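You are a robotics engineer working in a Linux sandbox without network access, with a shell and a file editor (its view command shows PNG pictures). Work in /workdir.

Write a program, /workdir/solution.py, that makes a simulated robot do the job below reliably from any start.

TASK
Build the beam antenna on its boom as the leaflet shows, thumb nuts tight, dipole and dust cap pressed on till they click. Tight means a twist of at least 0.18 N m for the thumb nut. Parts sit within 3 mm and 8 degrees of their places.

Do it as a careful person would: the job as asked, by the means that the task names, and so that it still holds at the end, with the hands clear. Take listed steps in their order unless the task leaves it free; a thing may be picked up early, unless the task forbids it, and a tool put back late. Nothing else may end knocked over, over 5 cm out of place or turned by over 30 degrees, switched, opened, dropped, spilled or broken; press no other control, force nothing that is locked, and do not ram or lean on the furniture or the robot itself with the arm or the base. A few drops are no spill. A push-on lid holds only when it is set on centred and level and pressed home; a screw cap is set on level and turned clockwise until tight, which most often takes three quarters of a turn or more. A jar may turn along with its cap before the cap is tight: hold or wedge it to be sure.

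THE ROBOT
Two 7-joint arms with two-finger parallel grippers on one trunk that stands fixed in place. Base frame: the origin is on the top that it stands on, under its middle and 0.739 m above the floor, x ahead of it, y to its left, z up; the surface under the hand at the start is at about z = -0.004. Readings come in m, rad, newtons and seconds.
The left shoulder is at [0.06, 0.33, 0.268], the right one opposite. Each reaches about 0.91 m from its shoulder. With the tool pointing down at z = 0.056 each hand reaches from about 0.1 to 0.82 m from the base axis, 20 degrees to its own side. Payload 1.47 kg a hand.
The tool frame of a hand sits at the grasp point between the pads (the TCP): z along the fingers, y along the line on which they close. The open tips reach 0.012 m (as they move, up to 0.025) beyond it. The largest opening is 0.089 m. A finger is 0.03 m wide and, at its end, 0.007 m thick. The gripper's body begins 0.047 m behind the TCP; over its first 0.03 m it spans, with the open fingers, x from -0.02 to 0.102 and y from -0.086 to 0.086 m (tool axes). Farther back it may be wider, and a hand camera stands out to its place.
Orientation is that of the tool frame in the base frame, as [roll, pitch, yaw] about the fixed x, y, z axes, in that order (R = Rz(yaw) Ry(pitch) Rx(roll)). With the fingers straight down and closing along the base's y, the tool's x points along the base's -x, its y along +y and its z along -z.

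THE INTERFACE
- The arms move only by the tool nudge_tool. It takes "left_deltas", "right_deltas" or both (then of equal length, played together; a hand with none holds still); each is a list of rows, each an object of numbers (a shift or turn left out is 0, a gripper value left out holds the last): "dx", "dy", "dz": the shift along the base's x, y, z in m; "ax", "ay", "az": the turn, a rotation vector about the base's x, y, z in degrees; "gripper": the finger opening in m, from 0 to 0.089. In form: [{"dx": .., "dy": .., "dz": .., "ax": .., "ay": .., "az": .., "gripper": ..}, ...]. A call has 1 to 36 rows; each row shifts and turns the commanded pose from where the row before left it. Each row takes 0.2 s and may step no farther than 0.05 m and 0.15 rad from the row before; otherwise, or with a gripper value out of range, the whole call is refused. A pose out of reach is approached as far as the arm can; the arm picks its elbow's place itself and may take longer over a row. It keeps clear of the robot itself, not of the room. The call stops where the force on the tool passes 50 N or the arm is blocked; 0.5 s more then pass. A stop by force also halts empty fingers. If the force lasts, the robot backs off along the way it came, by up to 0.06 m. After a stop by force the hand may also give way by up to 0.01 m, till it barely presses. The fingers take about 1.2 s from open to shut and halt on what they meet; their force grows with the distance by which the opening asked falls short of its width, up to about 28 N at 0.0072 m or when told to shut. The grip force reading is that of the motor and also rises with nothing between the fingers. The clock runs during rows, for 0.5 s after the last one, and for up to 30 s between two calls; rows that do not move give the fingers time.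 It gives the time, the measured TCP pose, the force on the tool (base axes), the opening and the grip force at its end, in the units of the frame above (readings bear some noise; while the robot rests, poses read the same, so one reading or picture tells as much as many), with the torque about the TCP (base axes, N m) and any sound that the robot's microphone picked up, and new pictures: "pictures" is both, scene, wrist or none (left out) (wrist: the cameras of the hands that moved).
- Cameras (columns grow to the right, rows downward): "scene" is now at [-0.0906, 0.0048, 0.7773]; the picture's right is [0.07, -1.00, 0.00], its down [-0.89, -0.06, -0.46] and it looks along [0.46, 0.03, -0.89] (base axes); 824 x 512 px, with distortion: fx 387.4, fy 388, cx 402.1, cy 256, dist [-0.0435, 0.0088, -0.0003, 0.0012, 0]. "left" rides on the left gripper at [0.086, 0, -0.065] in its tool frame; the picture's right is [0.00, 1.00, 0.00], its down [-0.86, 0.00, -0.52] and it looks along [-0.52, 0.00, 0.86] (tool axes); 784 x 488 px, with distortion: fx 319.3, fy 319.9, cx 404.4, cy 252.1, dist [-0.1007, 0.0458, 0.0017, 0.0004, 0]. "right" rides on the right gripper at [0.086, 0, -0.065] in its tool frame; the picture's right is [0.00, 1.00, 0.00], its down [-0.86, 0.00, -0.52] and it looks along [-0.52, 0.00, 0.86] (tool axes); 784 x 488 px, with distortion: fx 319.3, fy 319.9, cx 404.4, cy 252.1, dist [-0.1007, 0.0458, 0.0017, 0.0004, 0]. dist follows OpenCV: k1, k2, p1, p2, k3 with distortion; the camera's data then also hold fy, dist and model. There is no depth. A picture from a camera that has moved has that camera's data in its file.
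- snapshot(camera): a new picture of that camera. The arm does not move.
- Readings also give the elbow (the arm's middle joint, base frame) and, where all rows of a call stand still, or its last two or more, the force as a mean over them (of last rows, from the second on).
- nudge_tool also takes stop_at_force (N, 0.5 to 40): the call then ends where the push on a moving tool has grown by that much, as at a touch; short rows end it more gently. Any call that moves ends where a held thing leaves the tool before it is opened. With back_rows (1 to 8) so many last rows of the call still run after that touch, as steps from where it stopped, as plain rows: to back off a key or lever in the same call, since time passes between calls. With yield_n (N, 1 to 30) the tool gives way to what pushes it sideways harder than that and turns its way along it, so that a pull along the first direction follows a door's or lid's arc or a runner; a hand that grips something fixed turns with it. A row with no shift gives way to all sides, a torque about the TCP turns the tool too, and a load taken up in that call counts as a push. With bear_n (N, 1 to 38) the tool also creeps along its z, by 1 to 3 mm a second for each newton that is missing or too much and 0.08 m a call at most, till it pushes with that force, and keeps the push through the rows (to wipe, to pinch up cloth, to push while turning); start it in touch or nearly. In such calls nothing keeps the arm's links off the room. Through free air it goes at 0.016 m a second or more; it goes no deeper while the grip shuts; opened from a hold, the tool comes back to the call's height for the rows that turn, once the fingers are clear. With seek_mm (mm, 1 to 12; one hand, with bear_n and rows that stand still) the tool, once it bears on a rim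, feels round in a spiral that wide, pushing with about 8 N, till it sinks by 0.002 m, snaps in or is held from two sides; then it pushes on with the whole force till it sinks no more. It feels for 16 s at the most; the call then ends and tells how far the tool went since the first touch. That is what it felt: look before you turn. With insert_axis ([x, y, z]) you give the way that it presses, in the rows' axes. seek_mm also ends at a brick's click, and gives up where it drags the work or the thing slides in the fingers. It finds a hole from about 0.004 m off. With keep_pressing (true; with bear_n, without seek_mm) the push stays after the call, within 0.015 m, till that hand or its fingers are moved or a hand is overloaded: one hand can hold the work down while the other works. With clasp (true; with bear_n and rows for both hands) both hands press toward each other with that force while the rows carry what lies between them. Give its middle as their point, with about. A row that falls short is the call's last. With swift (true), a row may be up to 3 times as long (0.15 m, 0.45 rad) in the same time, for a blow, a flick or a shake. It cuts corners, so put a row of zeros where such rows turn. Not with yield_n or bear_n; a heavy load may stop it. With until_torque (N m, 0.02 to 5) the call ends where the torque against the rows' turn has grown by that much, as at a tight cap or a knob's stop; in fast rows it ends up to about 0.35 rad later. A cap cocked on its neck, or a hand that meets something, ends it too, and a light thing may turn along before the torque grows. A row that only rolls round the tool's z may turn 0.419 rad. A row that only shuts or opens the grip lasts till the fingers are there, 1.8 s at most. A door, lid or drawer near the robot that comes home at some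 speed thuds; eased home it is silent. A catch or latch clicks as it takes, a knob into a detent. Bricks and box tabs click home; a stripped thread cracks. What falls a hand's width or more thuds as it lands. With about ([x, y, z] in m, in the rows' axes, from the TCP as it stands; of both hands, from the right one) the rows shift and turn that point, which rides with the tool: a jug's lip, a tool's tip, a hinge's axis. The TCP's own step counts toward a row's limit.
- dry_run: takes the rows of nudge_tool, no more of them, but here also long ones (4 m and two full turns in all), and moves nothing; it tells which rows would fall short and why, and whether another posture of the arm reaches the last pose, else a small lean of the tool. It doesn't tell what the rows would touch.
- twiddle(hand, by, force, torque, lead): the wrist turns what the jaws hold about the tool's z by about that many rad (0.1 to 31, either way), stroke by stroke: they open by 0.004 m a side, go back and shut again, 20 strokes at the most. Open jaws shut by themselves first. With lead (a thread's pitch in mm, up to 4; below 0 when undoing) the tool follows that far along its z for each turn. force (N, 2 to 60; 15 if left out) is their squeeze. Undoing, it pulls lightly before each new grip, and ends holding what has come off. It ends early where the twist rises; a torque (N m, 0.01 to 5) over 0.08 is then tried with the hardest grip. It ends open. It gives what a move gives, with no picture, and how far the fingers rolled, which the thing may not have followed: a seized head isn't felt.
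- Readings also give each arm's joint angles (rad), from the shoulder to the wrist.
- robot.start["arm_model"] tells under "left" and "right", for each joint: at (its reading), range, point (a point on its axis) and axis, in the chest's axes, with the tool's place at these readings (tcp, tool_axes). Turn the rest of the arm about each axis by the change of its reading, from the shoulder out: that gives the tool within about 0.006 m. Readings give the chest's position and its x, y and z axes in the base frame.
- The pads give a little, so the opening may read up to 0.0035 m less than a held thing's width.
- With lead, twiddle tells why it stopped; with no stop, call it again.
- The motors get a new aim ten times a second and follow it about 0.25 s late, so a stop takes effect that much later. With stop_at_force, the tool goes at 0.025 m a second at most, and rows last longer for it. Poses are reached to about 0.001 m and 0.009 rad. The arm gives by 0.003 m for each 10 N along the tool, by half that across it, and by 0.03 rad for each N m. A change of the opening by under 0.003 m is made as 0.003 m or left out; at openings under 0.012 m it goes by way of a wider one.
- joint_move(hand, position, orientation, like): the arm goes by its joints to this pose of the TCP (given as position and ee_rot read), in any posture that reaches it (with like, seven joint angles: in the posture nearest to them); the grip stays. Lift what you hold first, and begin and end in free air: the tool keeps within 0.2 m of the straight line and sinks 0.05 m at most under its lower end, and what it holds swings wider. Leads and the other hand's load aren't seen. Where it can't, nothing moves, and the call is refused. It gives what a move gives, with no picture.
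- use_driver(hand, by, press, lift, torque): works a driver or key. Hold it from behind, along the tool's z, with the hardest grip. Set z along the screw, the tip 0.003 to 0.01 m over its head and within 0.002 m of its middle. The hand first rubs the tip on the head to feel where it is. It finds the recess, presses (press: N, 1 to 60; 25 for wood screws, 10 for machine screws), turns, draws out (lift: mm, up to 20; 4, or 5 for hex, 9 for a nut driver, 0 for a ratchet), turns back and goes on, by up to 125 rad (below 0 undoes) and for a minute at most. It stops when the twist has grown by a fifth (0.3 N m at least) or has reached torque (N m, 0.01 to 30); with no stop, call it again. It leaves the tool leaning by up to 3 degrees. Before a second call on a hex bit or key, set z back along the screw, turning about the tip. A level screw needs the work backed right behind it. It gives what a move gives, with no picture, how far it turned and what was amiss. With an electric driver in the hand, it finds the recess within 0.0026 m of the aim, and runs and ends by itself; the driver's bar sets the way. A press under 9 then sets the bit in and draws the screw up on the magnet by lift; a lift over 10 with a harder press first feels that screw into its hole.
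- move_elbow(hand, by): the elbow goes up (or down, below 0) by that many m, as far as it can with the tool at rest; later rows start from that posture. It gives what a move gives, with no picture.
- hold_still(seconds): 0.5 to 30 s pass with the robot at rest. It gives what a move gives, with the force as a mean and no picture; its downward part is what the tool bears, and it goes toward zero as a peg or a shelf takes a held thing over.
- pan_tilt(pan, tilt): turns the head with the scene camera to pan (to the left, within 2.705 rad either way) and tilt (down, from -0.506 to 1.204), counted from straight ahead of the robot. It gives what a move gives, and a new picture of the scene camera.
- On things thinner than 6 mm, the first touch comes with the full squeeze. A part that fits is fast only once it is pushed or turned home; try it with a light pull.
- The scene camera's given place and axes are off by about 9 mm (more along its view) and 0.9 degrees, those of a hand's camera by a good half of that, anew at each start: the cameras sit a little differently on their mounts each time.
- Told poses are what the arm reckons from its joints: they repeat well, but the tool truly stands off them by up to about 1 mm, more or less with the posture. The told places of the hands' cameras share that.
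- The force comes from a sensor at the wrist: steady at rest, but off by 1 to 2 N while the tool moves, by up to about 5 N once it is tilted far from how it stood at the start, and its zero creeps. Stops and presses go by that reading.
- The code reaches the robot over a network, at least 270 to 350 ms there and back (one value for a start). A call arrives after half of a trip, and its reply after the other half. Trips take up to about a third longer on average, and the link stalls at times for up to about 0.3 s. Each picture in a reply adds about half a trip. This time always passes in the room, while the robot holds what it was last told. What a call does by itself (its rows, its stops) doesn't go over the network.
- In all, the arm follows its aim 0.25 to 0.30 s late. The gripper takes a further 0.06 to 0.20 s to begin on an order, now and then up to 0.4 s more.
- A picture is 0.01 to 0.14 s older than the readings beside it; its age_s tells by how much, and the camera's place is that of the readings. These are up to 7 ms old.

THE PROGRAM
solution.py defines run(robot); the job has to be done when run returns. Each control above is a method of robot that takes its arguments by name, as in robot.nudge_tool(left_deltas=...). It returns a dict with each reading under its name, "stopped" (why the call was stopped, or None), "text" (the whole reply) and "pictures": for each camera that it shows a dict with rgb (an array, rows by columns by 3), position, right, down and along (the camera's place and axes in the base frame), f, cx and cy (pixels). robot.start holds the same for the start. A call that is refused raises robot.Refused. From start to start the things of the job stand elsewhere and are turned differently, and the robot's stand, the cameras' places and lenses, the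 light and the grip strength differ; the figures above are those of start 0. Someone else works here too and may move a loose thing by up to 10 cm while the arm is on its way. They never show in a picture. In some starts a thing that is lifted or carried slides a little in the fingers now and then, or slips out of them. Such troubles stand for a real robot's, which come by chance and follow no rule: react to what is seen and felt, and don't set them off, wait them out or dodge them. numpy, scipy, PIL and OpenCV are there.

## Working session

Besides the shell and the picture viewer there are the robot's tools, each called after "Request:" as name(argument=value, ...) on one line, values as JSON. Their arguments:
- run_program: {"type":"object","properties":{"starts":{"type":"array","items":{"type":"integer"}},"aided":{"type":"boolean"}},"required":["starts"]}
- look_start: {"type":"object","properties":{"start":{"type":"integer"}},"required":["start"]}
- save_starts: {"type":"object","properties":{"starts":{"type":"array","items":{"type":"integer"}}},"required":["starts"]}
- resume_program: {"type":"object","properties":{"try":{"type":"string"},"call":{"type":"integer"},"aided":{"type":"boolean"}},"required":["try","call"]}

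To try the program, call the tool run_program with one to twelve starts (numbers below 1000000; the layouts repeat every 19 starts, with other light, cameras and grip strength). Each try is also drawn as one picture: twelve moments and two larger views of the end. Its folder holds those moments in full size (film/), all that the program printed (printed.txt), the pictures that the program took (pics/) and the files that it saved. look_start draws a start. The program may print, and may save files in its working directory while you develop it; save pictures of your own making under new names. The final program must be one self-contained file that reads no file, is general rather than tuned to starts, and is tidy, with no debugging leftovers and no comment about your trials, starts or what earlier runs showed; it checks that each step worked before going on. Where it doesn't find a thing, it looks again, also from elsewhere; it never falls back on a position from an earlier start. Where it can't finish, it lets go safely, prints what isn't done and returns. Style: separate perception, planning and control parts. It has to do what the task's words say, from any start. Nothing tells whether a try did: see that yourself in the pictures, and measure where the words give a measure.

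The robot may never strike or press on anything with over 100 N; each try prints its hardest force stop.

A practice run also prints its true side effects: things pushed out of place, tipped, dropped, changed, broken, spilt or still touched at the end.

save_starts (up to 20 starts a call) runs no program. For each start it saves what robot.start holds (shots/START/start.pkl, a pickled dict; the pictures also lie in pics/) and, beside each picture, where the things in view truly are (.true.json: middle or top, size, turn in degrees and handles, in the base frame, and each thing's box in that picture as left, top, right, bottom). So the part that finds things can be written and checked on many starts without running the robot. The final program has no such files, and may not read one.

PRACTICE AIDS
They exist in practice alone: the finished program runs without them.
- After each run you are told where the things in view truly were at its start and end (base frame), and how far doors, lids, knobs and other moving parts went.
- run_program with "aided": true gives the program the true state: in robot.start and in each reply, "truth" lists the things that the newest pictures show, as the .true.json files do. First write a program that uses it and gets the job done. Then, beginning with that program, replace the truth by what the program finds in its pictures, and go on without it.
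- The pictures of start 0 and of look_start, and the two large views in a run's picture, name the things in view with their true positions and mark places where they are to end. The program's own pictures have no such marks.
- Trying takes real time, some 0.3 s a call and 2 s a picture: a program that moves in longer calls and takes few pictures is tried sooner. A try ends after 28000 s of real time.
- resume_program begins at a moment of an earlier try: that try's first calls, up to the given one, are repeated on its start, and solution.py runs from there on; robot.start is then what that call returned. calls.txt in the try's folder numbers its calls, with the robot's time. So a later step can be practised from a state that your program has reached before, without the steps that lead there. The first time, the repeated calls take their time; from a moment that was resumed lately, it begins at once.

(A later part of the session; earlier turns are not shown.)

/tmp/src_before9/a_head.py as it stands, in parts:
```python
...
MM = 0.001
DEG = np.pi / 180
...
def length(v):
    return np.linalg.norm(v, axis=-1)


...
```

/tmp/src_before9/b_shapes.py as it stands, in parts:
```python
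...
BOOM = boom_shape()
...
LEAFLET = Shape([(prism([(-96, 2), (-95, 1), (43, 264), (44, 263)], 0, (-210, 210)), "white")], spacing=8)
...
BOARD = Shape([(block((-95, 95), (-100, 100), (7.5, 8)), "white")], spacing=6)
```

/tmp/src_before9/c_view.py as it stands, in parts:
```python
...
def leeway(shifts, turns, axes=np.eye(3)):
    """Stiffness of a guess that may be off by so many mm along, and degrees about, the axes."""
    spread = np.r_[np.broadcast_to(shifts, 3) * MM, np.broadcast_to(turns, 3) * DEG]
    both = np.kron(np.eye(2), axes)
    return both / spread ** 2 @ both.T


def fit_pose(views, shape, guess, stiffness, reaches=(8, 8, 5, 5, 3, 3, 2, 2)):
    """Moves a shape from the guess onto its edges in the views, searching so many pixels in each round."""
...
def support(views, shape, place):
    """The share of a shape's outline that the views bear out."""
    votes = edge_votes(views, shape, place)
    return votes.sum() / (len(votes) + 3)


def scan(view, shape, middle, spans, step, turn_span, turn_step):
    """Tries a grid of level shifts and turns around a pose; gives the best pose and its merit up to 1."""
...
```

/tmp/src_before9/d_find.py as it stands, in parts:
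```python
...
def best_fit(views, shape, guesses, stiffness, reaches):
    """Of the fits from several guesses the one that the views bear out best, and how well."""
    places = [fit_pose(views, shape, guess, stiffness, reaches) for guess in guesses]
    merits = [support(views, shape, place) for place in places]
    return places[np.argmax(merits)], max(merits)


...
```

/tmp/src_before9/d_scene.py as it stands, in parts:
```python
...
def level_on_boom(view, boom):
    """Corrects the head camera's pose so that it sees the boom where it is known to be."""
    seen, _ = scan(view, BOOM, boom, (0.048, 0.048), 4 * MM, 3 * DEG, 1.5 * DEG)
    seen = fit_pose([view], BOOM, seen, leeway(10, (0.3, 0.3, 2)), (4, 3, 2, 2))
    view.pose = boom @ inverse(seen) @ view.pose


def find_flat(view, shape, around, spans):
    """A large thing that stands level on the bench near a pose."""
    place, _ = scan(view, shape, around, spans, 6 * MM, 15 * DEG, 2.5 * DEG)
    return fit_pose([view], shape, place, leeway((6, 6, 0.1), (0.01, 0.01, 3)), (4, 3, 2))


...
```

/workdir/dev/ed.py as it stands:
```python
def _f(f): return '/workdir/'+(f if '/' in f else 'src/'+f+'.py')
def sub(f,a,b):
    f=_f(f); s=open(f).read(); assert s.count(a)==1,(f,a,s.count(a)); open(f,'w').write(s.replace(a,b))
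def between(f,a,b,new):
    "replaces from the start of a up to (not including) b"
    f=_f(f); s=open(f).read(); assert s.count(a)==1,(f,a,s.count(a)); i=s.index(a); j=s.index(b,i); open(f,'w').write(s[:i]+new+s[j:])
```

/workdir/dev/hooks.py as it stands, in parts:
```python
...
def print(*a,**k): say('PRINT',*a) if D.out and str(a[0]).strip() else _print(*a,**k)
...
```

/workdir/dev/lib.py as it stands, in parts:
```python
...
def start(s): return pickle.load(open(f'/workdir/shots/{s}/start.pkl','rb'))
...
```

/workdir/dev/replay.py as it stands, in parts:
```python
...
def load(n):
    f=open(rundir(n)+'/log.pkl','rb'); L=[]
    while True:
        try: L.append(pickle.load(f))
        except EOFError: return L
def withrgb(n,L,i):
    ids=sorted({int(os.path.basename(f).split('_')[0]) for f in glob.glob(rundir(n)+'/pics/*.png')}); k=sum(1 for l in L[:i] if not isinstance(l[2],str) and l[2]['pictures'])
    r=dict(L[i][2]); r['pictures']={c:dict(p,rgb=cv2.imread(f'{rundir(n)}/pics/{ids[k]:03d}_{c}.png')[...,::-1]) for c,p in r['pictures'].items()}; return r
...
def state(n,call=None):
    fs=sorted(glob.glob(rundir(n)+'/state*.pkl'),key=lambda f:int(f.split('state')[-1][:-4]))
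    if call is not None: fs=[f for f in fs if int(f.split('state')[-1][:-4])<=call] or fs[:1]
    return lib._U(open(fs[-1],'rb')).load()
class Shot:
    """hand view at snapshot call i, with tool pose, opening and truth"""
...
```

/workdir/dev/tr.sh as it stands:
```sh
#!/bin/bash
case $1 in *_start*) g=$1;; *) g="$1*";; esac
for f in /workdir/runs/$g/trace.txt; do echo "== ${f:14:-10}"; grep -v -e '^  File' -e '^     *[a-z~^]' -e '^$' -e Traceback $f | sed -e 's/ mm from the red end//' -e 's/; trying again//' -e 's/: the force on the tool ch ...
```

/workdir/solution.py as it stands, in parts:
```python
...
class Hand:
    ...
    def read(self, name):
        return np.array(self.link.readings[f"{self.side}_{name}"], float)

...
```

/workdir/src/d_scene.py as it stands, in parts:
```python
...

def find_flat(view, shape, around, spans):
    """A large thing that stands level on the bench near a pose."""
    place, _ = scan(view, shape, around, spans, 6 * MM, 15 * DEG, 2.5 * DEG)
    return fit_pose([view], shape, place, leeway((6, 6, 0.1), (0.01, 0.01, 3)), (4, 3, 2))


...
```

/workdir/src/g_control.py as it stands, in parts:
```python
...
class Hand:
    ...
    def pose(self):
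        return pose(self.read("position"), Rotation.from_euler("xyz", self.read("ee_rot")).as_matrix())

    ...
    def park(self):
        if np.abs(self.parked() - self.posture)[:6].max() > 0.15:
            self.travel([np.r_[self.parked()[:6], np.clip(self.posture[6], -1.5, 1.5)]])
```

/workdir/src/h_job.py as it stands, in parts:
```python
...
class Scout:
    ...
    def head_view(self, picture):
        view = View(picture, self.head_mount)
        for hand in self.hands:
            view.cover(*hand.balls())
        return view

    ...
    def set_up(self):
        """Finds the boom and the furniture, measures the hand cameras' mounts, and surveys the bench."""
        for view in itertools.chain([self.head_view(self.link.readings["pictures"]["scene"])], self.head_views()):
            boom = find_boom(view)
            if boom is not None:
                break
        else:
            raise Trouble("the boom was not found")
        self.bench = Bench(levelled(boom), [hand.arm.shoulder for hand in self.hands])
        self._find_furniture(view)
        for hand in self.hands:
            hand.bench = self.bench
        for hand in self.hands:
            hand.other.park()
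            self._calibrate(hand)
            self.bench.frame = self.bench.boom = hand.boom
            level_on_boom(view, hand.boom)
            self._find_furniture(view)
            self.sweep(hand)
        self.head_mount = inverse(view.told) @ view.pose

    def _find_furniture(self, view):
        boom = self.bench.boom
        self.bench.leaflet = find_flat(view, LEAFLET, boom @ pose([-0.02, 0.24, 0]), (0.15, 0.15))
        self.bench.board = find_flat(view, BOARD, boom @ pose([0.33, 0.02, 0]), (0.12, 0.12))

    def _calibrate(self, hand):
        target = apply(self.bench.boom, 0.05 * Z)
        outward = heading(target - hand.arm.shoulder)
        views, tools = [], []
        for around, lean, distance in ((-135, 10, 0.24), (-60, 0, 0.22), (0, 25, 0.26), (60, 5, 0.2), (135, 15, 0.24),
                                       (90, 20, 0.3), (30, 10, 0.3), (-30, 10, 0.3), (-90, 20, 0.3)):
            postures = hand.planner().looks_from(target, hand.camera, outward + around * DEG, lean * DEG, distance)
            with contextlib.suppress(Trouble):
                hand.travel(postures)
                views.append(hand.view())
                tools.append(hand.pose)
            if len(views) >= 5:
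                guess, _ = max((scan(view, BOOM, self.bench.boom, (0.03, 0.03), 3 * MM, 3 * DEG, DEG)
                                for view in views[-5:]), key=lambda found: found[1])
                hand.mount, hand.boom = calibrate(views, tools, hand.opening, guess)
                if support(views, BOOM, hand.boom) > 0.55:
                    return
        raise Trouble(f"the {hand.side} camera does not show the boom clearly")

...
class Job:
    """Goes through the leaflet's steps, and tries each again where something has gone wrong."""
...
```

View /workdir/pics/v.png

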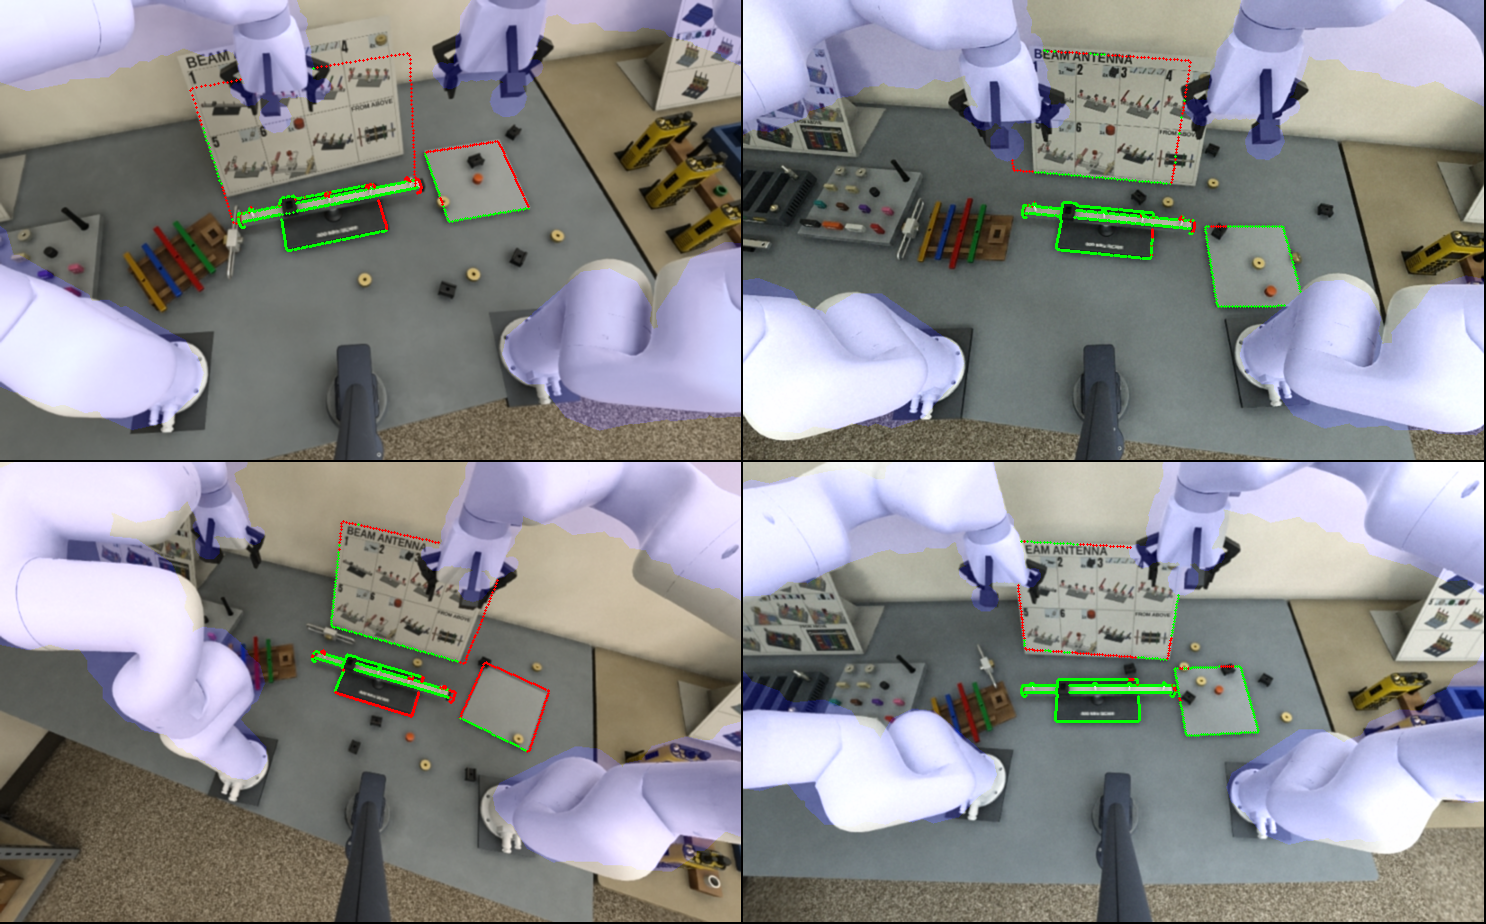

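```bash
cd /workdir/dev; cat > t_leaf3.py <<'E'
from replay import *
def find_flat2(views, shape, around, spans):
    guesses = [scan(view, shape, around, spans, 6 * MM, 15 * DEG, 2.5 * DEG)[0] for view in views]
    return best_fit(views, shape, guesses, leeway((6, 6, 0.1), (0.01, 0.01, 3)), (12, 8, 6, 4, 3, 2)),guesses
runs=[os.path.basename(os.path.dirname(f)) for f in sorted(glob.glob('/workdir/runs/0[23]*/log.pkl'))]
runs=[r for r in runs if 24<=int(r[:3])<=33][int(sys.argv[1])::2]
for n in runs:
    try:
        L=load(n); S=state(n,0)
    except Exception as e: continue
    if 'scene' not in L[0][2]['pictures']: continue
    class F: start=withrgb(n,L,0); Refused=Exception
    j=Job(F); v=j.scout.head_view(F.start['pictures']['scene'])
    snaps=[i for i in range(1,70) if L[i][0]=='snapshot']
    T={}
    for l in L[:70]:
        if not isinstance(l[2],str): T.update({x['name']:x for x in l[2].get('truth',[])})
    out=[n]; views=[]
    for side in ('left','right'):
        sh=[Shot(n,i,L) for i in [i for i in snaps if L[i][1]['camera']==side][:5]]
        boom=sh[0].boom; level_on_boom(v,boom); views=[s.view for s in sh]
        for nm,shp,ar,sp in (('antenna leaflet',LEAFLET,[-0.02,0.24,0],(.15,.15)),('parts board',BOARD,[.33,.02,0],(.12,.12))):
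            t=T.get(nm)
            if not t: continue
            t0=time.time()
            old=find_flat(v,shp,boom@pose(ar),sp)
            (p,m),G=find_flat2([v]+views,shp,boom@pose(ar),sp)
            e=lambda p: round(length(p[:2,3]-t['centre'][:2])/MM)
            out+=['|',side[0],nm[:4],e(old),'->',e(p),'%.2f'%m,sum(e(g)<15 for g in G)]
    print(*out,'%.1f'%(time.time()-t0),flush=True)
E
(python3 t_leaf3.py 0 > /tmp/l0.txt & python3 t_leaf3.py 1 > /tmp/l1.txt; wait) 2>&1 | tail; sort /tmp/l0.txt /tmp/l1.txt
```

```text
027_start57 | l ante 1 -> 2 0.76 5 | l part 2 -> 1 0.83 5 | r ante 1 -> 1 0.71 3 | r part 2 -> 1 0.83 4 1.7
027_start58 | l ante 0 -> 2 0.72 3 | l part 1 -> 1 0.80 5 | r ante 0 -> 2 0.64 3 | r part 2 -> 1 0.82 5 1.6
027_start60 | l ante 1 -> 2 0.73 3 | l part 1 -> 1 0.76 5 | r ante 10 -> 2 0.69 3 | r part 1 -> 1 0.76 3 1.7
027_start61 | l ante 1 -> 2 0.67 4 | l part 1 -> 2 0.78 3 | r ante 2 -> 2 0.67 4 | r part 2 -> 2 0.80 4 1.7
027_start62 | l ante 2 -> 2 0.74 3 | l part 1 -> 1 0.80 4 | r ante 1 -> 2 0.69 3 | r part 3 -> 2 0.77 3 1.6
027_start64 | l ante 1 -> 2 0.65 3 | l part 2 -> 2 0.82 5 | r ante 2 -> 3 0.73 3 | r part 2 -> 1 0.78 3 1.7
027_start65 | l ante 1 -> 2 0.70 3 | l part 1 -> 1 0.75 5 | r ante 1 -> 2 0.66 3 | r part 2 -> 2 0.72 3 1.9
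027_start67 | l ante 1 -> 1 0.71 5 | l part 2 -> 1 0.71 3 | r ante 1 -> 1 0.70 5 | r part 3 -> 0 0.77 4 1.8
027_start71 | l ante 2 -> 2 0.70 4 | l part 3 -> 2 0.81 5 | r ante 1 -> 0 0.72 3 | r part 3 -> 2 0.76 4 1.9
027_start73 | l ante 12 -> 1 0.76 5 | l part 2 -> 1 0.80 4 | r ante 12 -> 2 0.62 5 | r part 2 -> 1 0.81 4 1.9
027_start74 | l ante 0 -> 1 0.76 4 | l part 1 -> 1 0.82 5 | r ante 1 -> 1 0.63 4 | r part 3 -> 2 0.81 3 1.9
027_start75 | l ante 2 -> 2 0.76 2 | l part 3 -> 2 0.84 5 | r ante 2 -> 2 0.72 3 | r part 3 -> 1 0.77 2 1.9
028_start102 | l ante 2 -> 1 0.76 4 | l part 2 -> 2 0.84 5 | r ante 2 -> 4 0.71 3 | r part 1 -> 1 0.83 3 1.8
028_start105 | l ante 0 -> 0 0.71 5 | l part 2 -> 0 0.78 3 | r ante 0 -> 1 0.70 5 | r part 2 -> 0 0.78 4 1.8
028_start121 | l ante 2 -> 1 0.79 3 | l part 4 -> 3 0.86 5 | r ante 2 -> 2 0.77 3 | r part 3 -> 2 0.73 3 1.7
028_start78 | l ante 1 -> 0 0.73 5 | l part 2 -> 1 0.83 3 | r ante 1 -> 2 0.63 5 | r part 2 -> 1 0.83 4 1.7
028_start82 | l ante 1 -> 2 0.80 3 | l part 2 -> 1 0.72 5 | r ante 1 -> 2 0.77 3 | r part 2 -> 2 0.79 3 1.6
028_start83 | l ante 0 -> 1 0.77 3 | l part 2 -> 1 0.81 5 | r ante 1 -> 2 0.74 3 | r part 2 -> 1 0.81 3 1.7
028_start85 | l ante 2 -> 1 0.71 6 | l part 1 -> 1 0.81 5 | r ante 1 -> 1 0.67 3 | r part 2 -> 1 0.73 4 1.8
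028_start86 | l ante 1 -> 1 0.68 5 | l part 2 -> 1 0.79 2 | r ante 1 -> 1 0.68 5 | r part 0 -> 1 0.82 4 1.9
028_start87 | l ante 1 -> 2 0.71 3 | l part 3 -> 1 0.72 3 | r ante 2 -> 2 0.62 2 | r part 2 -> 0 0.76 4 2.0
028_start88 | l ante 1 -> 2 0.72 4 | r ante 1 -> 1 0.63 4 4.1
028_start89 | l ante 1 -> 0 0.73 5 | l part 2 -> 1 0.86 5 | r ante 0 -> 1 0.62 3 | r part 1 -> 1 0.86 3 1.9
028_start91 | l ante 1 -> 1 0.74 5 | l part 3 -> 1 0.73 2 | r ante 1 -> 1 0.65 3 | r part 2 -> 2 0.78 4 1.9
031_start106 | l ante 2 -> 2 0.69 3 | l part 3 -> 1 0.78 5 | r ante 1 -> 1 0.70 2 | r part 2 -> 1 0.81 3 1.9
031_start107 | l ante 0 -> 1 0.74 4 | r ante 1 -> 1 0.64 4 4.0
031_start76 | l ante 11 -> 2 0.77 3 | r ante 11 -> 2 0.67 2 4.0
031_start77 | l ante 2 -> 2 0.71 3 | l part 2 -> 2 0.79 5 | r ante 1 -> 1 0.69 2 | r part 1 -> 1 0.79 4 1.9
031_start79 | l ante 1 -> 0 0.74 3 | l part 2 -> 1 0.73 4 | r ante 2 -> 2 0.71 3 | r part 2 -> 1 0.78 3 1.8
031_start80 | l ante 3 -> 1 0.68 5 | l part 6 -> 1 0.67 5 | r ante 2 -> 2 0.73 5 | r part 2 -> 2 0.84 4 1.8
031_start81 | l ante 10 -> 1 0.73 3 | l part 3 -> 1 0.80 5 | r ante 10 -> 3 0.69 3 | r part 3 -> 2 0.81 3 1.8
031_start84 | l ante 1 -> 3 0.69 3 | l part 2 -> 2 0.77 4 | r ante 2 -> 3 0.65 2 | r part 3 -> 2 0.73 4 1.8
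031_start90 | l ante 3 -> 3 0.72 4 | l part 1 -> 2 0.77 3 | r ante 1 -> 2 0.67 3 | r part 1 -> 1 0.76 4 1.7
031_start92 | l ante 10 -> 0 0.78 5 | l part 2 -> 1 0.78 5 | r ante 10 -> 1 0.66 6 | r part 3 -> 2 0.79 4 1.8
031_start93 | l ante 1 -> 1 0.78 4 | l part 4 -> 1 0.71 4 | r ante 0 -> 0 0.64 5 | r part 3 -> 1 0.71 3 1.8
031_start94 | l ante 1 -> 2 0.75 2 | l part 2 -> 1 0.83 4 | r ante 1 -> 1 0.74 5 | r part 3 -> 2 0.77 2 1.7
033_start201 | l ante 2 -> 2 0.72 5 | l part 3 -> 3 0.83 4 | r ante 1 -> 1 0.65 2 | r part 2 -> 2 0.86 4 1.7
033_start202 | l ante 1 -> 1 0.73 5 | l part 1 -> 0 0.82 5 | r ante 1 -> 0 0.69 4 | r part 1 -> 1 0.84 4 1.7
033_start209 | l ante 1 -> 3 0.66 5 | l part 1 -> 1 0.79 2 | r ante 1 -> 2 0.67 2 | r part 1 -> 0 0.79 4 1.7
```

```bash
cd /workdir/dev; cat > /tmp/e.py <<'E'
import sys; sys.path.insert(0,'/workdir/dev')
from ed import *
sub('d_scene','''def find_flat(view, shape, around, spans):
    """A large thing that stands level on the bench near a pose."""
    place, _ = scan(view, shape, around, spans, 6 * MM, 15 * DEG, 2.5 * DEG)
    return fit_pose([view], shape, place, leeway((6, 6, 0.1), (0.01, 0.01, 3)), (4, 3, 2))
''','''def find_flat(views, shape, around, spans):
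    """A large thing that stands level on the bench near a pose."""
    guesses = [scan(view, shape, around, spans, 6 * MM, 15 * DEG, 2.5 * DEG)[0] for view in views]
    return best_fit(views, shape, guesses, leeway((6, 6, 0.1), (0.01, 0.01, 3)), (12, 8, 6, 4, 3, 2))[0]
''')
sub('h_job','''        self._find_furniture(view)
        for hand in self.hands:
            hand.bench = self.bench
        for hand in self.hands:
            hand.other.park()
            self._calibrate(hand)
            self.bench.frame = self.bench.boom = hand.boom
            level_on_boom(view, hand.boom)
            self._find_furniture(view)
''','''        self._find_furniture([view])
        for hand in self.hands:
            hand.bench = self.bench
        for hand in self.hands:
            hand.other.park()
            close_views = self._calibrate(hand)
            self.bench.frame = self.bench.boom = hand.boom
            level_on_boom(view, hand.boom)
            self._find_furniture([view] + close_views)
''')
sub('h_job','''    def _find_furniture(self, view):
        boom = self.bench.boom
        self.bench.leaflet = find_flat(view, LEAFLET, boom @ pose([-0.02, 0.24, 0]), (0.15, 0.15))
        self.bench.board = find_flat(view, BOARD, boom @ pose([0.33, 0.02, 0]), (0.12, 0.12))

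    def _calibrate(self, hand):
''','''    def _find_furniture(self, views):
        boom = self.bench.boom
        self.bench.leaflet = find_flat(views, LEAFLET, boom @ pose([-0.02, 0.24, 0]), (0.15, 0.15))
        self.bench.board = find_flat(views, BOARD, boom @ pose([0.33, 0.02, 0]), (0.12, 0.12))

    def _calibrate(self, hand):
        """Measures the hand camera's mount and the boom; gives the views that this took."""
''')
sub('h_job','''                if support(views, BOOM, hand.boom) > 0.55:
                    return
''','''                if support(views, BOOM, hand.boom) > 0.55:
                    return views
''')
E
python3 /tmp/e.py; sed -n 170,520p ../src/f_plan.py
```

```text
        nearest = np.minimum(nearest, np.sqrt(np.einsum("...i,...i", outside, outside)) + depth)
    return nearest


def fine_edges(corners):
    """Points on all lines between the corners, so that a large box can be drawn through a bending lens."""
    shares = np.linspace(0, 0.5, 4)[:, None, None, None]
    return (corners * shares + corners[:, None] * (1 - shares)).reshape(-1, 3)


def tool_axes(approach, closing):
    return np.stack([np.cross(closing, approach), closing, approach], 1)


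def downward(azimuth, lean=0.0):
    """Tool axes with the fingers down and the camera toward the azimuth; a lean lifts the camera."""
    return tool_axes(-Z, bearing(azimuth - np.pi / 2)) @ turn(lean * Y)


class Planner:
    """Chooses postures and ways for one arm that keep clear of the bench and of the robot.

    The more setbacks a step has had, the more its choices stray from the cheapest one.
    """

    def __init__(self, arm, bench, posture, opening, load, other_balls, setbacks):
        self.arm, self.bench, self.posture, self.other_balls = arm, bench, posture, other_balls
        self.load, self.on_tool = load, np.r_[hand_balls(opening), load]
        self.delicate = FINGER_BALLS + len(load)
        self.setbacks = setbacks

    def hand_gaps(self, tools):
        """Room around the gripper's body, and around its fingers and load, at the tool poses."""
        middles = self.on_tool[:, :3] @ tools[:, :3, :3].transpose(0, 2, 1) + tools[:, None, :3, 3]
        gaps = self.bench.distance(middles) - self.on_tool[:, 3]
        return gaps[:, :-self.delicate].min(1), gaps[:, -self.delicate:].min(1)

    def gaps(self, postures):
        """Room between the arm and the bench's things, and between the arm and the robot."""
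        middles, radii, links = self.arm.balls(postures, self.on_tool)
        moving = links > 2
        to_bench = (self.bench.distance(middles[:, moving]) - radii[moving] - 8 * MM * (links[moving] < 7)).min(1)
        others, other_radii = self.other_balls
        far, near = links > 4, links < 3
        return to_bench, np.minimum(
            ball_gap(middles[:, moving], radii[moving], others[None], other_radii),
            ball_gap(middles[:, far], radii[far], middles[:, near], radii[near]))

    def ranked(self, tools, costs, room=3 * MM):
        """(cost, number, posture) for those tool poses that the arm can take, the cheapest first."""
        tools = np.array(tools)
        costs = costs + 0.3 * min(self.setbacks, 4) * np.random.default_rng(self.setbacks).random(len(tools))
        costs = costs + 40 * np.maximum(-tools[:, 0, 3], 0)
        body, fingers = self.hand_gaps(tools)
        left, found = np.flatnonzero((body > max(room, 2 * MM)) & (fingers > room)), []
        for swivels in ((0,), (0.5, -0.5, 1.0, -1.0)):
            if len(left) == 0:
                break
            numbers, swivel = np.repeat(left, len(swivels)), np.tile(swivels, len(left))
            postures, good = self.arm.reach(tools[numbers], swivel)
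            if not good.any():
                continue
            numbers, postures = numbers[good], postures[good]
            to_bench, to_robot = self.gaps(postures)
            strain = (8 * np.maximum(0.25 - self.arm.room(postures), 0) + 200 * np.maximum(0.03 - to_robot, 0)
                      + 2 * np.maximum(0.8 - postures[:, 3], 0) + 6 * np.maximum(postures[:, 3] - 2.95, 0)
                      + 2 * np.maximum(0.4 - np.abs(postures[:, 5]), 0))
            total = (costs[numbers] + strain + 60 * np.maximum(room + 0.015 - body[numbers], 0)
                     + 0.5 * np.abs(postures[:, 2]) + 0.1 * np.abs(postures - self.posture).max(1))
            clear = (to_bench > room) & (to_robot > 4 * MM)
            found += zip(total[clear], numbers[clear], postures[clear])
            left = np.setdiff1d(left, numbers[clear & (strain < 0.3)])
            left = left[costs[left] < min((f[0] for f in found), default=np.inf)]
        return sorted(found, key=lambda f: f[0])

    def looks(self, target, size, camera, distances, apart=()):
        """Ranked postures from which the hand's camera has a free sight of a target, away from earlier eyes."""
        tools, costs = [], []
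        for azimuth, lean, distance in itertools.product(range(0, 360, 30), (-25, -10, 5, 20, 35), distances):
            axes = downward(azimuth * DEG, lean * DEG)
            tools.append(pose(target - axes @ apply(camera, distance * Z), axes))
            costs.append(((lean - 10) / 28) ** 2 + 8 * (distance - distances[0]))
        tools, costs = np.array(tools), np.array(costs)
        eyes = (tools @ camera)[:, :3, 3]
        shares = np.linspace(0.2, 0.9, 12)
        lines = target + (eyes - target)[:, None] * shares[:, None]
        free = box_distance(self.bench.furniture(), lines)
        for shoulder in self.bench.shoulders:
            free = np.minimum(free, length((lines - shoulder)[..., :2]) - 0.05)
        costs += 300 * np.maximum(size * (1 - shares) - free, 0).max(1)
        for eye in apart:
            costs += 6 * np.maximum(0.5 - angle_between(eyes - target, eye - target), 0)
        between_tips = np.array([apply(tool, np.linspace(-Y, Y, 7) * 0.04 + 0.012 * Z) for tool in tools])
        may_shut = self.bench.distance(between_tips).min(1) > 0.026
        return [posture for _, _, posture in self.ranked(tools[may_shut], costs[may_shut], 12 * MM)]

    def looks_from(self, target, camera, azimuth, lean, distance):
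        """Ranked postures from which the hand's camera sees a target from about this side."""
        changes = np.array(list(itertools.product((0, 0.25, -0.25, 0.5, -0.5), (0, 0.17, 0.35), (0, 0.04))))
        axes = [downward(azimuth + a, lean + b) for a, b, _ in changes]
        tools = [pose(target - a @ apply(camera, (distance + c) * Z), a) for a, c in zip(axes, changes[:, 2])]
        return [posture for _, _, posture in self.ranked(tools, np.abs(changes) @ [0.6, 0.6, 3], 0.025)]

    def overviews(self, target, camera):
        """Ranked postures from which the hand's camera looks down on a wide stretch around a target."""
        tools, costs = [], []
        for azimuth, lean, distance in itertools.product(range(0, 360, 30), (25, 10, -5), (0.36, 0.3, 0.44)):
            axes = downward(azimuth * DEG, lean * DEG)
            tools.append(pose(target - axes @ apply(camera, distance * unit([0, -0.12, 1])), axes))
            costs.append((25 - lean) / 30 + 5 * abs(distance - 0.36))
        return [posture for _, _, posture in self.ranked(tools, costs, 0.03)]

    def backed_off(self, posture, by, room):
        """The posture after a straight shift of the tool; None if that way is not clear."""
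        tool = self.arm.tools(posture)[0]
        goals = np.array([shifted(tool, share * by) for share in np.linspace(0, 1, max(8, int(length(by) / 0.007)))])
        postures, good = self.arm.solve(goals, [posture] * len(goals))
        to_bench, to_robot = self.gaps(postures)
        smooth = np.abs(np.diff(postures, axis=0)).max() < 0.15
        clear = to_bench.min() > 0.7 * room and to_robot.min() > 3 * MM and to_robot[-1] > 0.02
        return postures[-1] if good.all() and smooth and clear else None

    def retreat(self):
        """A short shift, upward if that may be, which gives the hand more room; none where it has enough."""
        tool = self.arm.tools(self.posture)[0]
        ways = [Z, -tool[:3, 2]] + [bearing(a * DEG) + rise * Z for rise in (1, 0.1) for a in range(0, 360, 45)]
        for way in 0.04 * unit(ways):
            body, fingers = self.hand_gaps(np.array([shifted(tool, share * way) for share in np.linspace(0, 1, 9)]))
            gaps = np.minimum(body, fingers)
            if gaps[0] < 0.015 and gaps[-1] > gaps[0] + 2 * MM and body.min() > min(body[0] - MM, 2 * MM):
                return way
        return np.zeros(3)

    def sidestep(self, by):
        """The least level shift after which the tool can be drawn back so far without its load catching the boom."""
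        load = apply(self.arm.tools(self.posture)[0], self.load[:, :3])
        swept = load + np.linspace(0.3, 1.2, 12)[:, None, None] * by
        for reach, angle in itertools.product((0, 0.012, 0.025, 0.045, 0.07), range(0, 360, 30)):
            aside = reach * bearing(angle * DEG)
            if box_distance(self.bench.boom_boxes(), swept + aside).min() > 5 * MM:
                if reach == 0 or self.backed_off(self.posture, aside, MM) is not None:
                    return aside
        return np.zeros(3)

    def _straight(self, a, b, ends, room):
        """Whether all joints may turn evenly from one posture to the other; near the way's ends less room will do."""
        count = int(np.abs((b - a) * [3, 3, 2, 2, 1, 1, 0.6]).max() / 0.04) + 4
        postures = a + np.outer(np.sin(np.linspace(0, np.pi / 2, count)) ** 2, b - a)
        for gaps, wanted in zip(self.gaps(np.r_[ends, postures]), (room, min(1.4 * room, 0.042))):
            eased = gaps[:2, None] - 1.5 * MM + 1.6 * room * np.abs(postures - ends[:, None]).max(2)
            if (gaps[2:] < np.minimum(wanted, eased.min(0))).any():
                return False
        return True

    def _legs(self, a, b):
        """Stops on the way from one posture to the other, between which the tool goes fairly straight."""
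        places = self.arm.tools(np.linspace(a, b, 15))[:, :3, 3]
        chord = np.linspace(places[0], places[-1], len(places))
        if length(places - chord).max() < 0.17 and places[:, 2].min() > chord[:, 2].min() - 0.035:
            return [b]
        return self._legs(a, (a + b) / 2) + self._legs((a + b) / 2, b)

    def _stops(self, ends):
        """Postures above and beside the ends of a way, through which it may lead."""
        stops = []
        for posture, tool in zip(ends, self.arm.tools(ends)):
            outward = unit((tool[:3, 3] - self.arm.shoulder) * [1, 1, 0])
            shifts = [-0.06 * tool[:3, 2]] + [rise * Z for rise in (0.015, 0.035, 0.06, 0.13, 0.22)]
            shifts += [0.11 * (Z + way) for way in (outward, -outward, X, -X, Y, -Y)]
            postures, good = self.arm.solve([shifted(tool, s) for s in shifts], [posture] * len(shifts))
            stops += list(postures[good])
            stops += [posture - [0, lift, 0, unfold, 0, 0, 0] for lift, unfold in ((0.2, 0), (0, 0.2), (0.15, 0.5))]
            stops += [np.array([posture[0] + posture[2], -0.5, 0, 2.35, 0, 1.3, roll]) for roll in ends[:, 6]]
        stops += [np.array([0, lift, 0, 1.8 - lift, 0, 1.3, roll]) for lift in (-0.3, -0.8) for roll in ends[:, 6]]
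        return stops

    def _route(self, stops, room):
        """The numbers of the stops on the shortest clear route from the first to the second, or None."""
        cost = np.abs((stops - stops[:, None]) * [1.5, 1.5, 1, 1, 1, 1, 0.5]).max(2) + 0.6
        frontier, reached = [(0.0, [0])], set()
        while frontier:
            frontier.sort(key=lambda f: -f[0] - cost[f[1][-1], 1] * (f[1][-1] != 1))
            spent, route = frontier.pop()
            if route[-1] in reached or (len(route) > 1 and not self._straight(*stops[route[-2:]], stops[:2], room)):
                continue
            if route[-1] == 1:
                return route
            reached.add(route[-1])
            frontier += [(spent + cost[route[-1], i], route + [i]) for i in range(len(stops)) if i not in reached]
        return None

    def way(self, goal, room, trail):
        """Postures that lead to the goal with this much room around the arm, maybe back along a trail; or None."""
        ends = np.array([self.posture, goal])
        stops = np.array(self._stops(ends) + trail)
        stops = np.r_[ends, stops[self.arm.room(stops) > 0.02]]
        route = self._route(stops, room)
        return route and [leg for a, b in zip(route, route[1:]) for leg in self._legs(stops[a], stops[b])]


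def ball_gap(a, a_radii, b, b_radii):
    """The least gap between two sets of balls, for each posture."""
    squares = (a * a).sum(2)[:, :, None] + (b * b).sum(2)[:, None] - 2 * a @ b.transpose(0, 2, 1)
    return (np.sqrt(np.maximum(squares, 0)) - a_radii[:, None] - b_radii).min((1, 2))


FROM_BELOW = 128 * DEG


class Grip:
    """A way to hold a part: the tool's pose in the part's axes, and the part's width there.

    The tool may come rolled about the part's y; the jaws then turn the part square as they shut.
    """

    def __init__(self, square, width, cost, roll=0.0):
        self.square, self.width, self.cost = square, width, cost
        self.tool = pose(axes=turn(roll * Y)) @ square


def grips(kind, down):
    """Ways to take a part as it lies; down is given in its axes."""
    found = []

    def add(axes, tips, width, cost, give=4.5, rolls=(0,)):
        slant = angle_between(axes[:, 2], down)
        for shallow in np.linspace(0, 1, 4) if slant < 62 * DEG else ():
            tool = pose(tips - (tip_reach(width) + shallow * give * MM) * axes[:, 2], axes)
            total = cost + 0.5 * slant + abs(axes[:, 1] @ down) + 2 * shallow ** 2
            found.extend(Grip(tool, width, total + abs(roll) / 6, roll * DEG) for roll in rolls)

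    for (closing, width), lean in itertools.product(kind.jaws, np.arange(-165, 181, 15) * DEG):
        axes = tool_axes(-Z, closing) @ turn(lean * Y)
        most = 7 if abs(lean) > FROM_BELOW else 9
        aside = np.clip(14 * np.sin(lean), -most, most) * MM * axes[:, 0]
        if lean == 0:
            add(axes, kind.tips * Z, width, 20 * width)
        elif abs(lean) > FROM_BELOW:
            add(axes, kind.shape.pieces[0].mean(0) + 3 * MM * axes[:, 2] + aside, width, 5 + 2 * (np.pi - abs(lean)))
        else:
            tips = min(-kind.tips + MM, 4 * MM) * axes[:, 2] + aside
            add(axes, tips, width, 2.5 + abs(lean) + (0 if -50 * DEG < lean < 95 * DEG else 6))
    if kind.flat:
        thickness, reach = kind.flat
        for end, edge, lean, out in itertools.product((1, -1), (1, -1), (0, -15, -30), (56, 66, 48)):
            axes = tool_axes(edge * X, edge * end * Z) @ turn(lean * DEG * Y)
            tips = np.array([edge * reach, end * out, 0]) * MM
            add(axes, tips, thickness * MM, 6 - lean / 20 + abs(out - 58) / 10, reach + 2, (0, 10, -10))
    return found


def is_awkward(kind, cost):
    """Whether a grip costs so much that the part had better be slid elsewhere first."""
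    return cost > (20 if kind.long else 9)


def squared(held, grip):
    """A part's pose in the hand once the shut jaws have centred it and turned it square to them."""
    pads = pose(0.018 * Z)
    held = pads @ pose(axes=align(held[:3, :3] @ grip.square[:3, 1], Y)) @ inverse(pads) @ held
    held[1, 3] = inverse(grip.square)[1, 3]
    return held


def free_slides(kind, place, bench):
    """Level shifts that a lying part can make without meeting anything, first those that give it most room."""
    points = apply(place, kind.shape.samples)
    points[:, 2] = np.maximum(points[:, 2], points[:, 2].min() + 4 * MM)
    shifts = np.array([reach * bearing(heading(place[:3, 1]) + angle * DEG)
                       for reach in (0.02, 0.035, 0.055, 0.085, 0.13)
                       for angle in range(0, 360, 90 if kind.long else 30)])
    gaps = box_distance(bench.obstacles(), points + np.linspace(0, 1, 15)[:, None, None, None] * shifts[:, None]).min(2)
    merits = np.minimum(bench.free_room(points + shifts[:, None]), 0.03).mean(1) - 0.4 * length(shifts)
    return [shifts[i] for i in np.argsort(-merits) if gaps[:, i].min() >= np.clip(gaps[0, i], -2 * MM, MM)]


def shoving_poses(kind, place, way, on_top):
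    """Tool poses, and their costs, with the shut fingers just behind a lying part, or else on top of it."""
    frame = np.array([way, np.cross(Z, way), Z])
    corners, middle = apply(place, kind.shape.corners) @ frame.T, frame @ place[:3, 3]
    low, high = corners.min(0), corners.max(0)
    balls = hand_balls(0)[-FINGER_BALLS:]
    spins = range(0, 360, 30 if on_top else 90)
    tools, costs = [], []
    for spin, lean, roll in itertools.product(spins, range(-70, 71, 10), range(-42, 43, 7)):
        axes = turn(spin * DEG * Z) @ turn(roll * DEG * Y) @ tool_axes(-Z, X) @ turn(lean * DEG * Y)
        middles = balls[:, :3] @ axes.T
        heights = middles[:, 2] - balls[:, 3]
        if on_top:
            x, y, _ = middle - middles[heights < heights.min() + 3 * MM].mean(0)
            spots = [(x, y, high[2] + 1.5 * MM - heights.min())]
        else:
            fronts = np.where(heights < heights.min() + high[2] - low[2] - 4 * MM, middles[:, 0] + balls[:, 3], -1)
            x, y = low[0] - 3 * MM - fronts.max(), middle[1] - middles[fronts > fronts.max() - 3 * MM, 1].mean()
            spots = [(x, y + aside * MM, low[2] + 4 * MM - heights.min()) for aside in (0, 5, -5)]
        tools += [pose(frame.T @ spot, frame.T @ axes) for spot in spots]
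        costs += [abs(lean) / 15 + abs(roll) / 25 + abs(spot[1] - y) / (3 * MM) for spot in spots]
    return tools, costs


def laying_poses(kind, held, opening, bench, near):
    """Poses near a point, with their costs, in which a held part can be let go; upright and with no drop is best."""
    found = []
    axis = Y if kind.long else held[1, :3]
    balls = hand_balls(opening)
    middles = apply(inverse(held), balls[:, :3])
    spots = bench.free_spots(kind.shape.radius + (0 if kind.long else 0.04), near)
    for tilt, cost in ((0, 0), (12, 0.5), (-12, 0.5), (24, 1.5), (-24, 1.5), (90, 5), (-90, 5), (180, 6)):
        tilted = turn(tilt * DEG * axis)
        under = -(kind.shape.corners @ tilted[2]).min()
        drop = max(0, (balls[:, 3] - middles @ tilted[2]).max() - under)
        if tilted[2] @ held[2, :3] < -0.4 and drop < 0.015:
            found += [(pose(spot + (under + drop + 4 * MM) * Z, bench.frame[:3, :3] @ turn(angle * DEG * Z) @ tilted),
                       cost + drop / (5 * MM)) for spot in spots for angle in range(0, 360, 45)]
    rooms = bench.free_room(np.array([apply(place, kind.shape.samples) for place, _ in found])).min(1) if found else []
    return [(place, cost + 30 * max(0.035 - room, 0)) for (place, cost), room in zip(found, rooms) if room > 0.01]


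def taking_grips(kind, held, width):
    """Ways for the other hand to take a part that is held by its flat end, or from below."""
    giver = inverse(held)
    if kind.long and abs(held[1, 2]) > 0.5:
        return [min((g for g in grips(kind, -Z) if g.tool[1, 0] * giver[1, 3] < 0), key=lambda g: g.cost)]
    if kind.long:
        return [min((g for g in grips(kind, edge) if g.tool[1, 3] * giver[1, 0] < -0.02), key=lambda g: g.cost)
                for edge in (X, -X)]
    # The fingers come aslant, so that just their corners go in between the jaws that hold the part.
    reached = apply(giver, [[x, 0, tip_reach(width)] for x in (-0.013, 0.013)])[:, 2].max()
    corner = max(reached - width / 2 + 3.5 * MM, -4.5 * MM) * Z
    found = []
    for closing in np.outer((1, -1), unit(np.cross(Z, giver[:3, 1]))):
        across = max(kind.jaws, key=lambda jaws: jaws[0] @ closing)[1]
        axes = tool_axes(-Z, closing) @ turn(45 * DEG * Y)
        found.append(Grip(pose(corner - axes @ [-0.015, 0, tip_reach(across)], axes), across, 0))
    return found


def meetings(options, held, boom, toward):
    """Where two hands can both hold a part: the taker's grip, its tool's pose, the giver's, and a cost."""
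    found = []
    for grip, swing, slant, roll in itertools.product(options, (0, -25, 25, -50, 50), (30, 45, 60, 75), range(4)):
        outward = bearing(toward + swing * DEG)
        back = np.sin(slant * DEG) * outward + np.cos(slant * DEG) * Z
        taker = pose(axes=tool_axes(-back, np.cross(Z, outward)) @ turn(roll * np.pi / 2 * Z))
        giver = taker @ inverse(grip.tool) @ inverse(held)
        cost = abs(swing) / 100 + (slant * DEG) ** 2 + angle_between(giver[:3, 2], -Z) ** 2
        for along, across, height in itertools.product((0, -0.08, 0.08), (-0.1, -0.04, 0.03), (0.17, 0.22, 0.28)):
            place = apply(boom, [0, across, height]) * [1, 0, 1] + along * Y
            if giver[2, 2] < 0.1:
                found.append((grip, shifted(taker, place), shifted(giver, place), cost + 5 * height))
    return found
```

```bash
cd /workdir/dev; cat build.sh; ./build.sh; python3 -c "
import ast;ast.parse(open('/workdir/solution.py').read())"; grep -c experiment ../solution.py; cat odd.sh; df -h /workdir | tail -1
```

```text
#!/bin/bash
# build.sh [final | experiment-file]
cd /workdir
if [ "$1" = final ]; then cat src/*.py > solution.py; else
{ echo "import os; os.environ['OMP_NUM_THREADS']=os.environ['OPENBLAS_NUM_THREADS']='1'"; cat src/*.py; sed -e '/^exec(HOOKS)/{r dev/hooks.py' -e 'd}' dev/debug.py; [ -n "$1" ] && cat dev/$1.py; } > solution.py; fi
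python -m py_compile solution.py && rm -rf __pycache__ && wc -l solution.py
2584 solution.py
1
#!/bin/bash
# notable lines only, repeats within one build folded
W=${W:-150} /workdir/dev/tr.sh $1 $2 $3 | awk '/^==/{print; m=0; delete n; b=""; next} /## build/{delete n; b=$0; next} / miss /{m++; next} /hole:/{if(m>2)print "   misses",m; m=0} /TUMBLED|FAILED|failed|PRINT|SLID|EMPTY|REFUSED|BOOM|## [^b]|END|Error/ || (/ > / && !/twiddle|heard: snap$|force.: 3. /) || (/identify/ && /tilt ([2-9][0-9]|1[0-9][0-9])$/) {k=$0; gsub(/[-0-9. ]/,"",k); if (n[k]++<'${N:-2}') {if(b)print b; b=""; print}}' 
/dev/vda        252G   20G   62G  25% /
```

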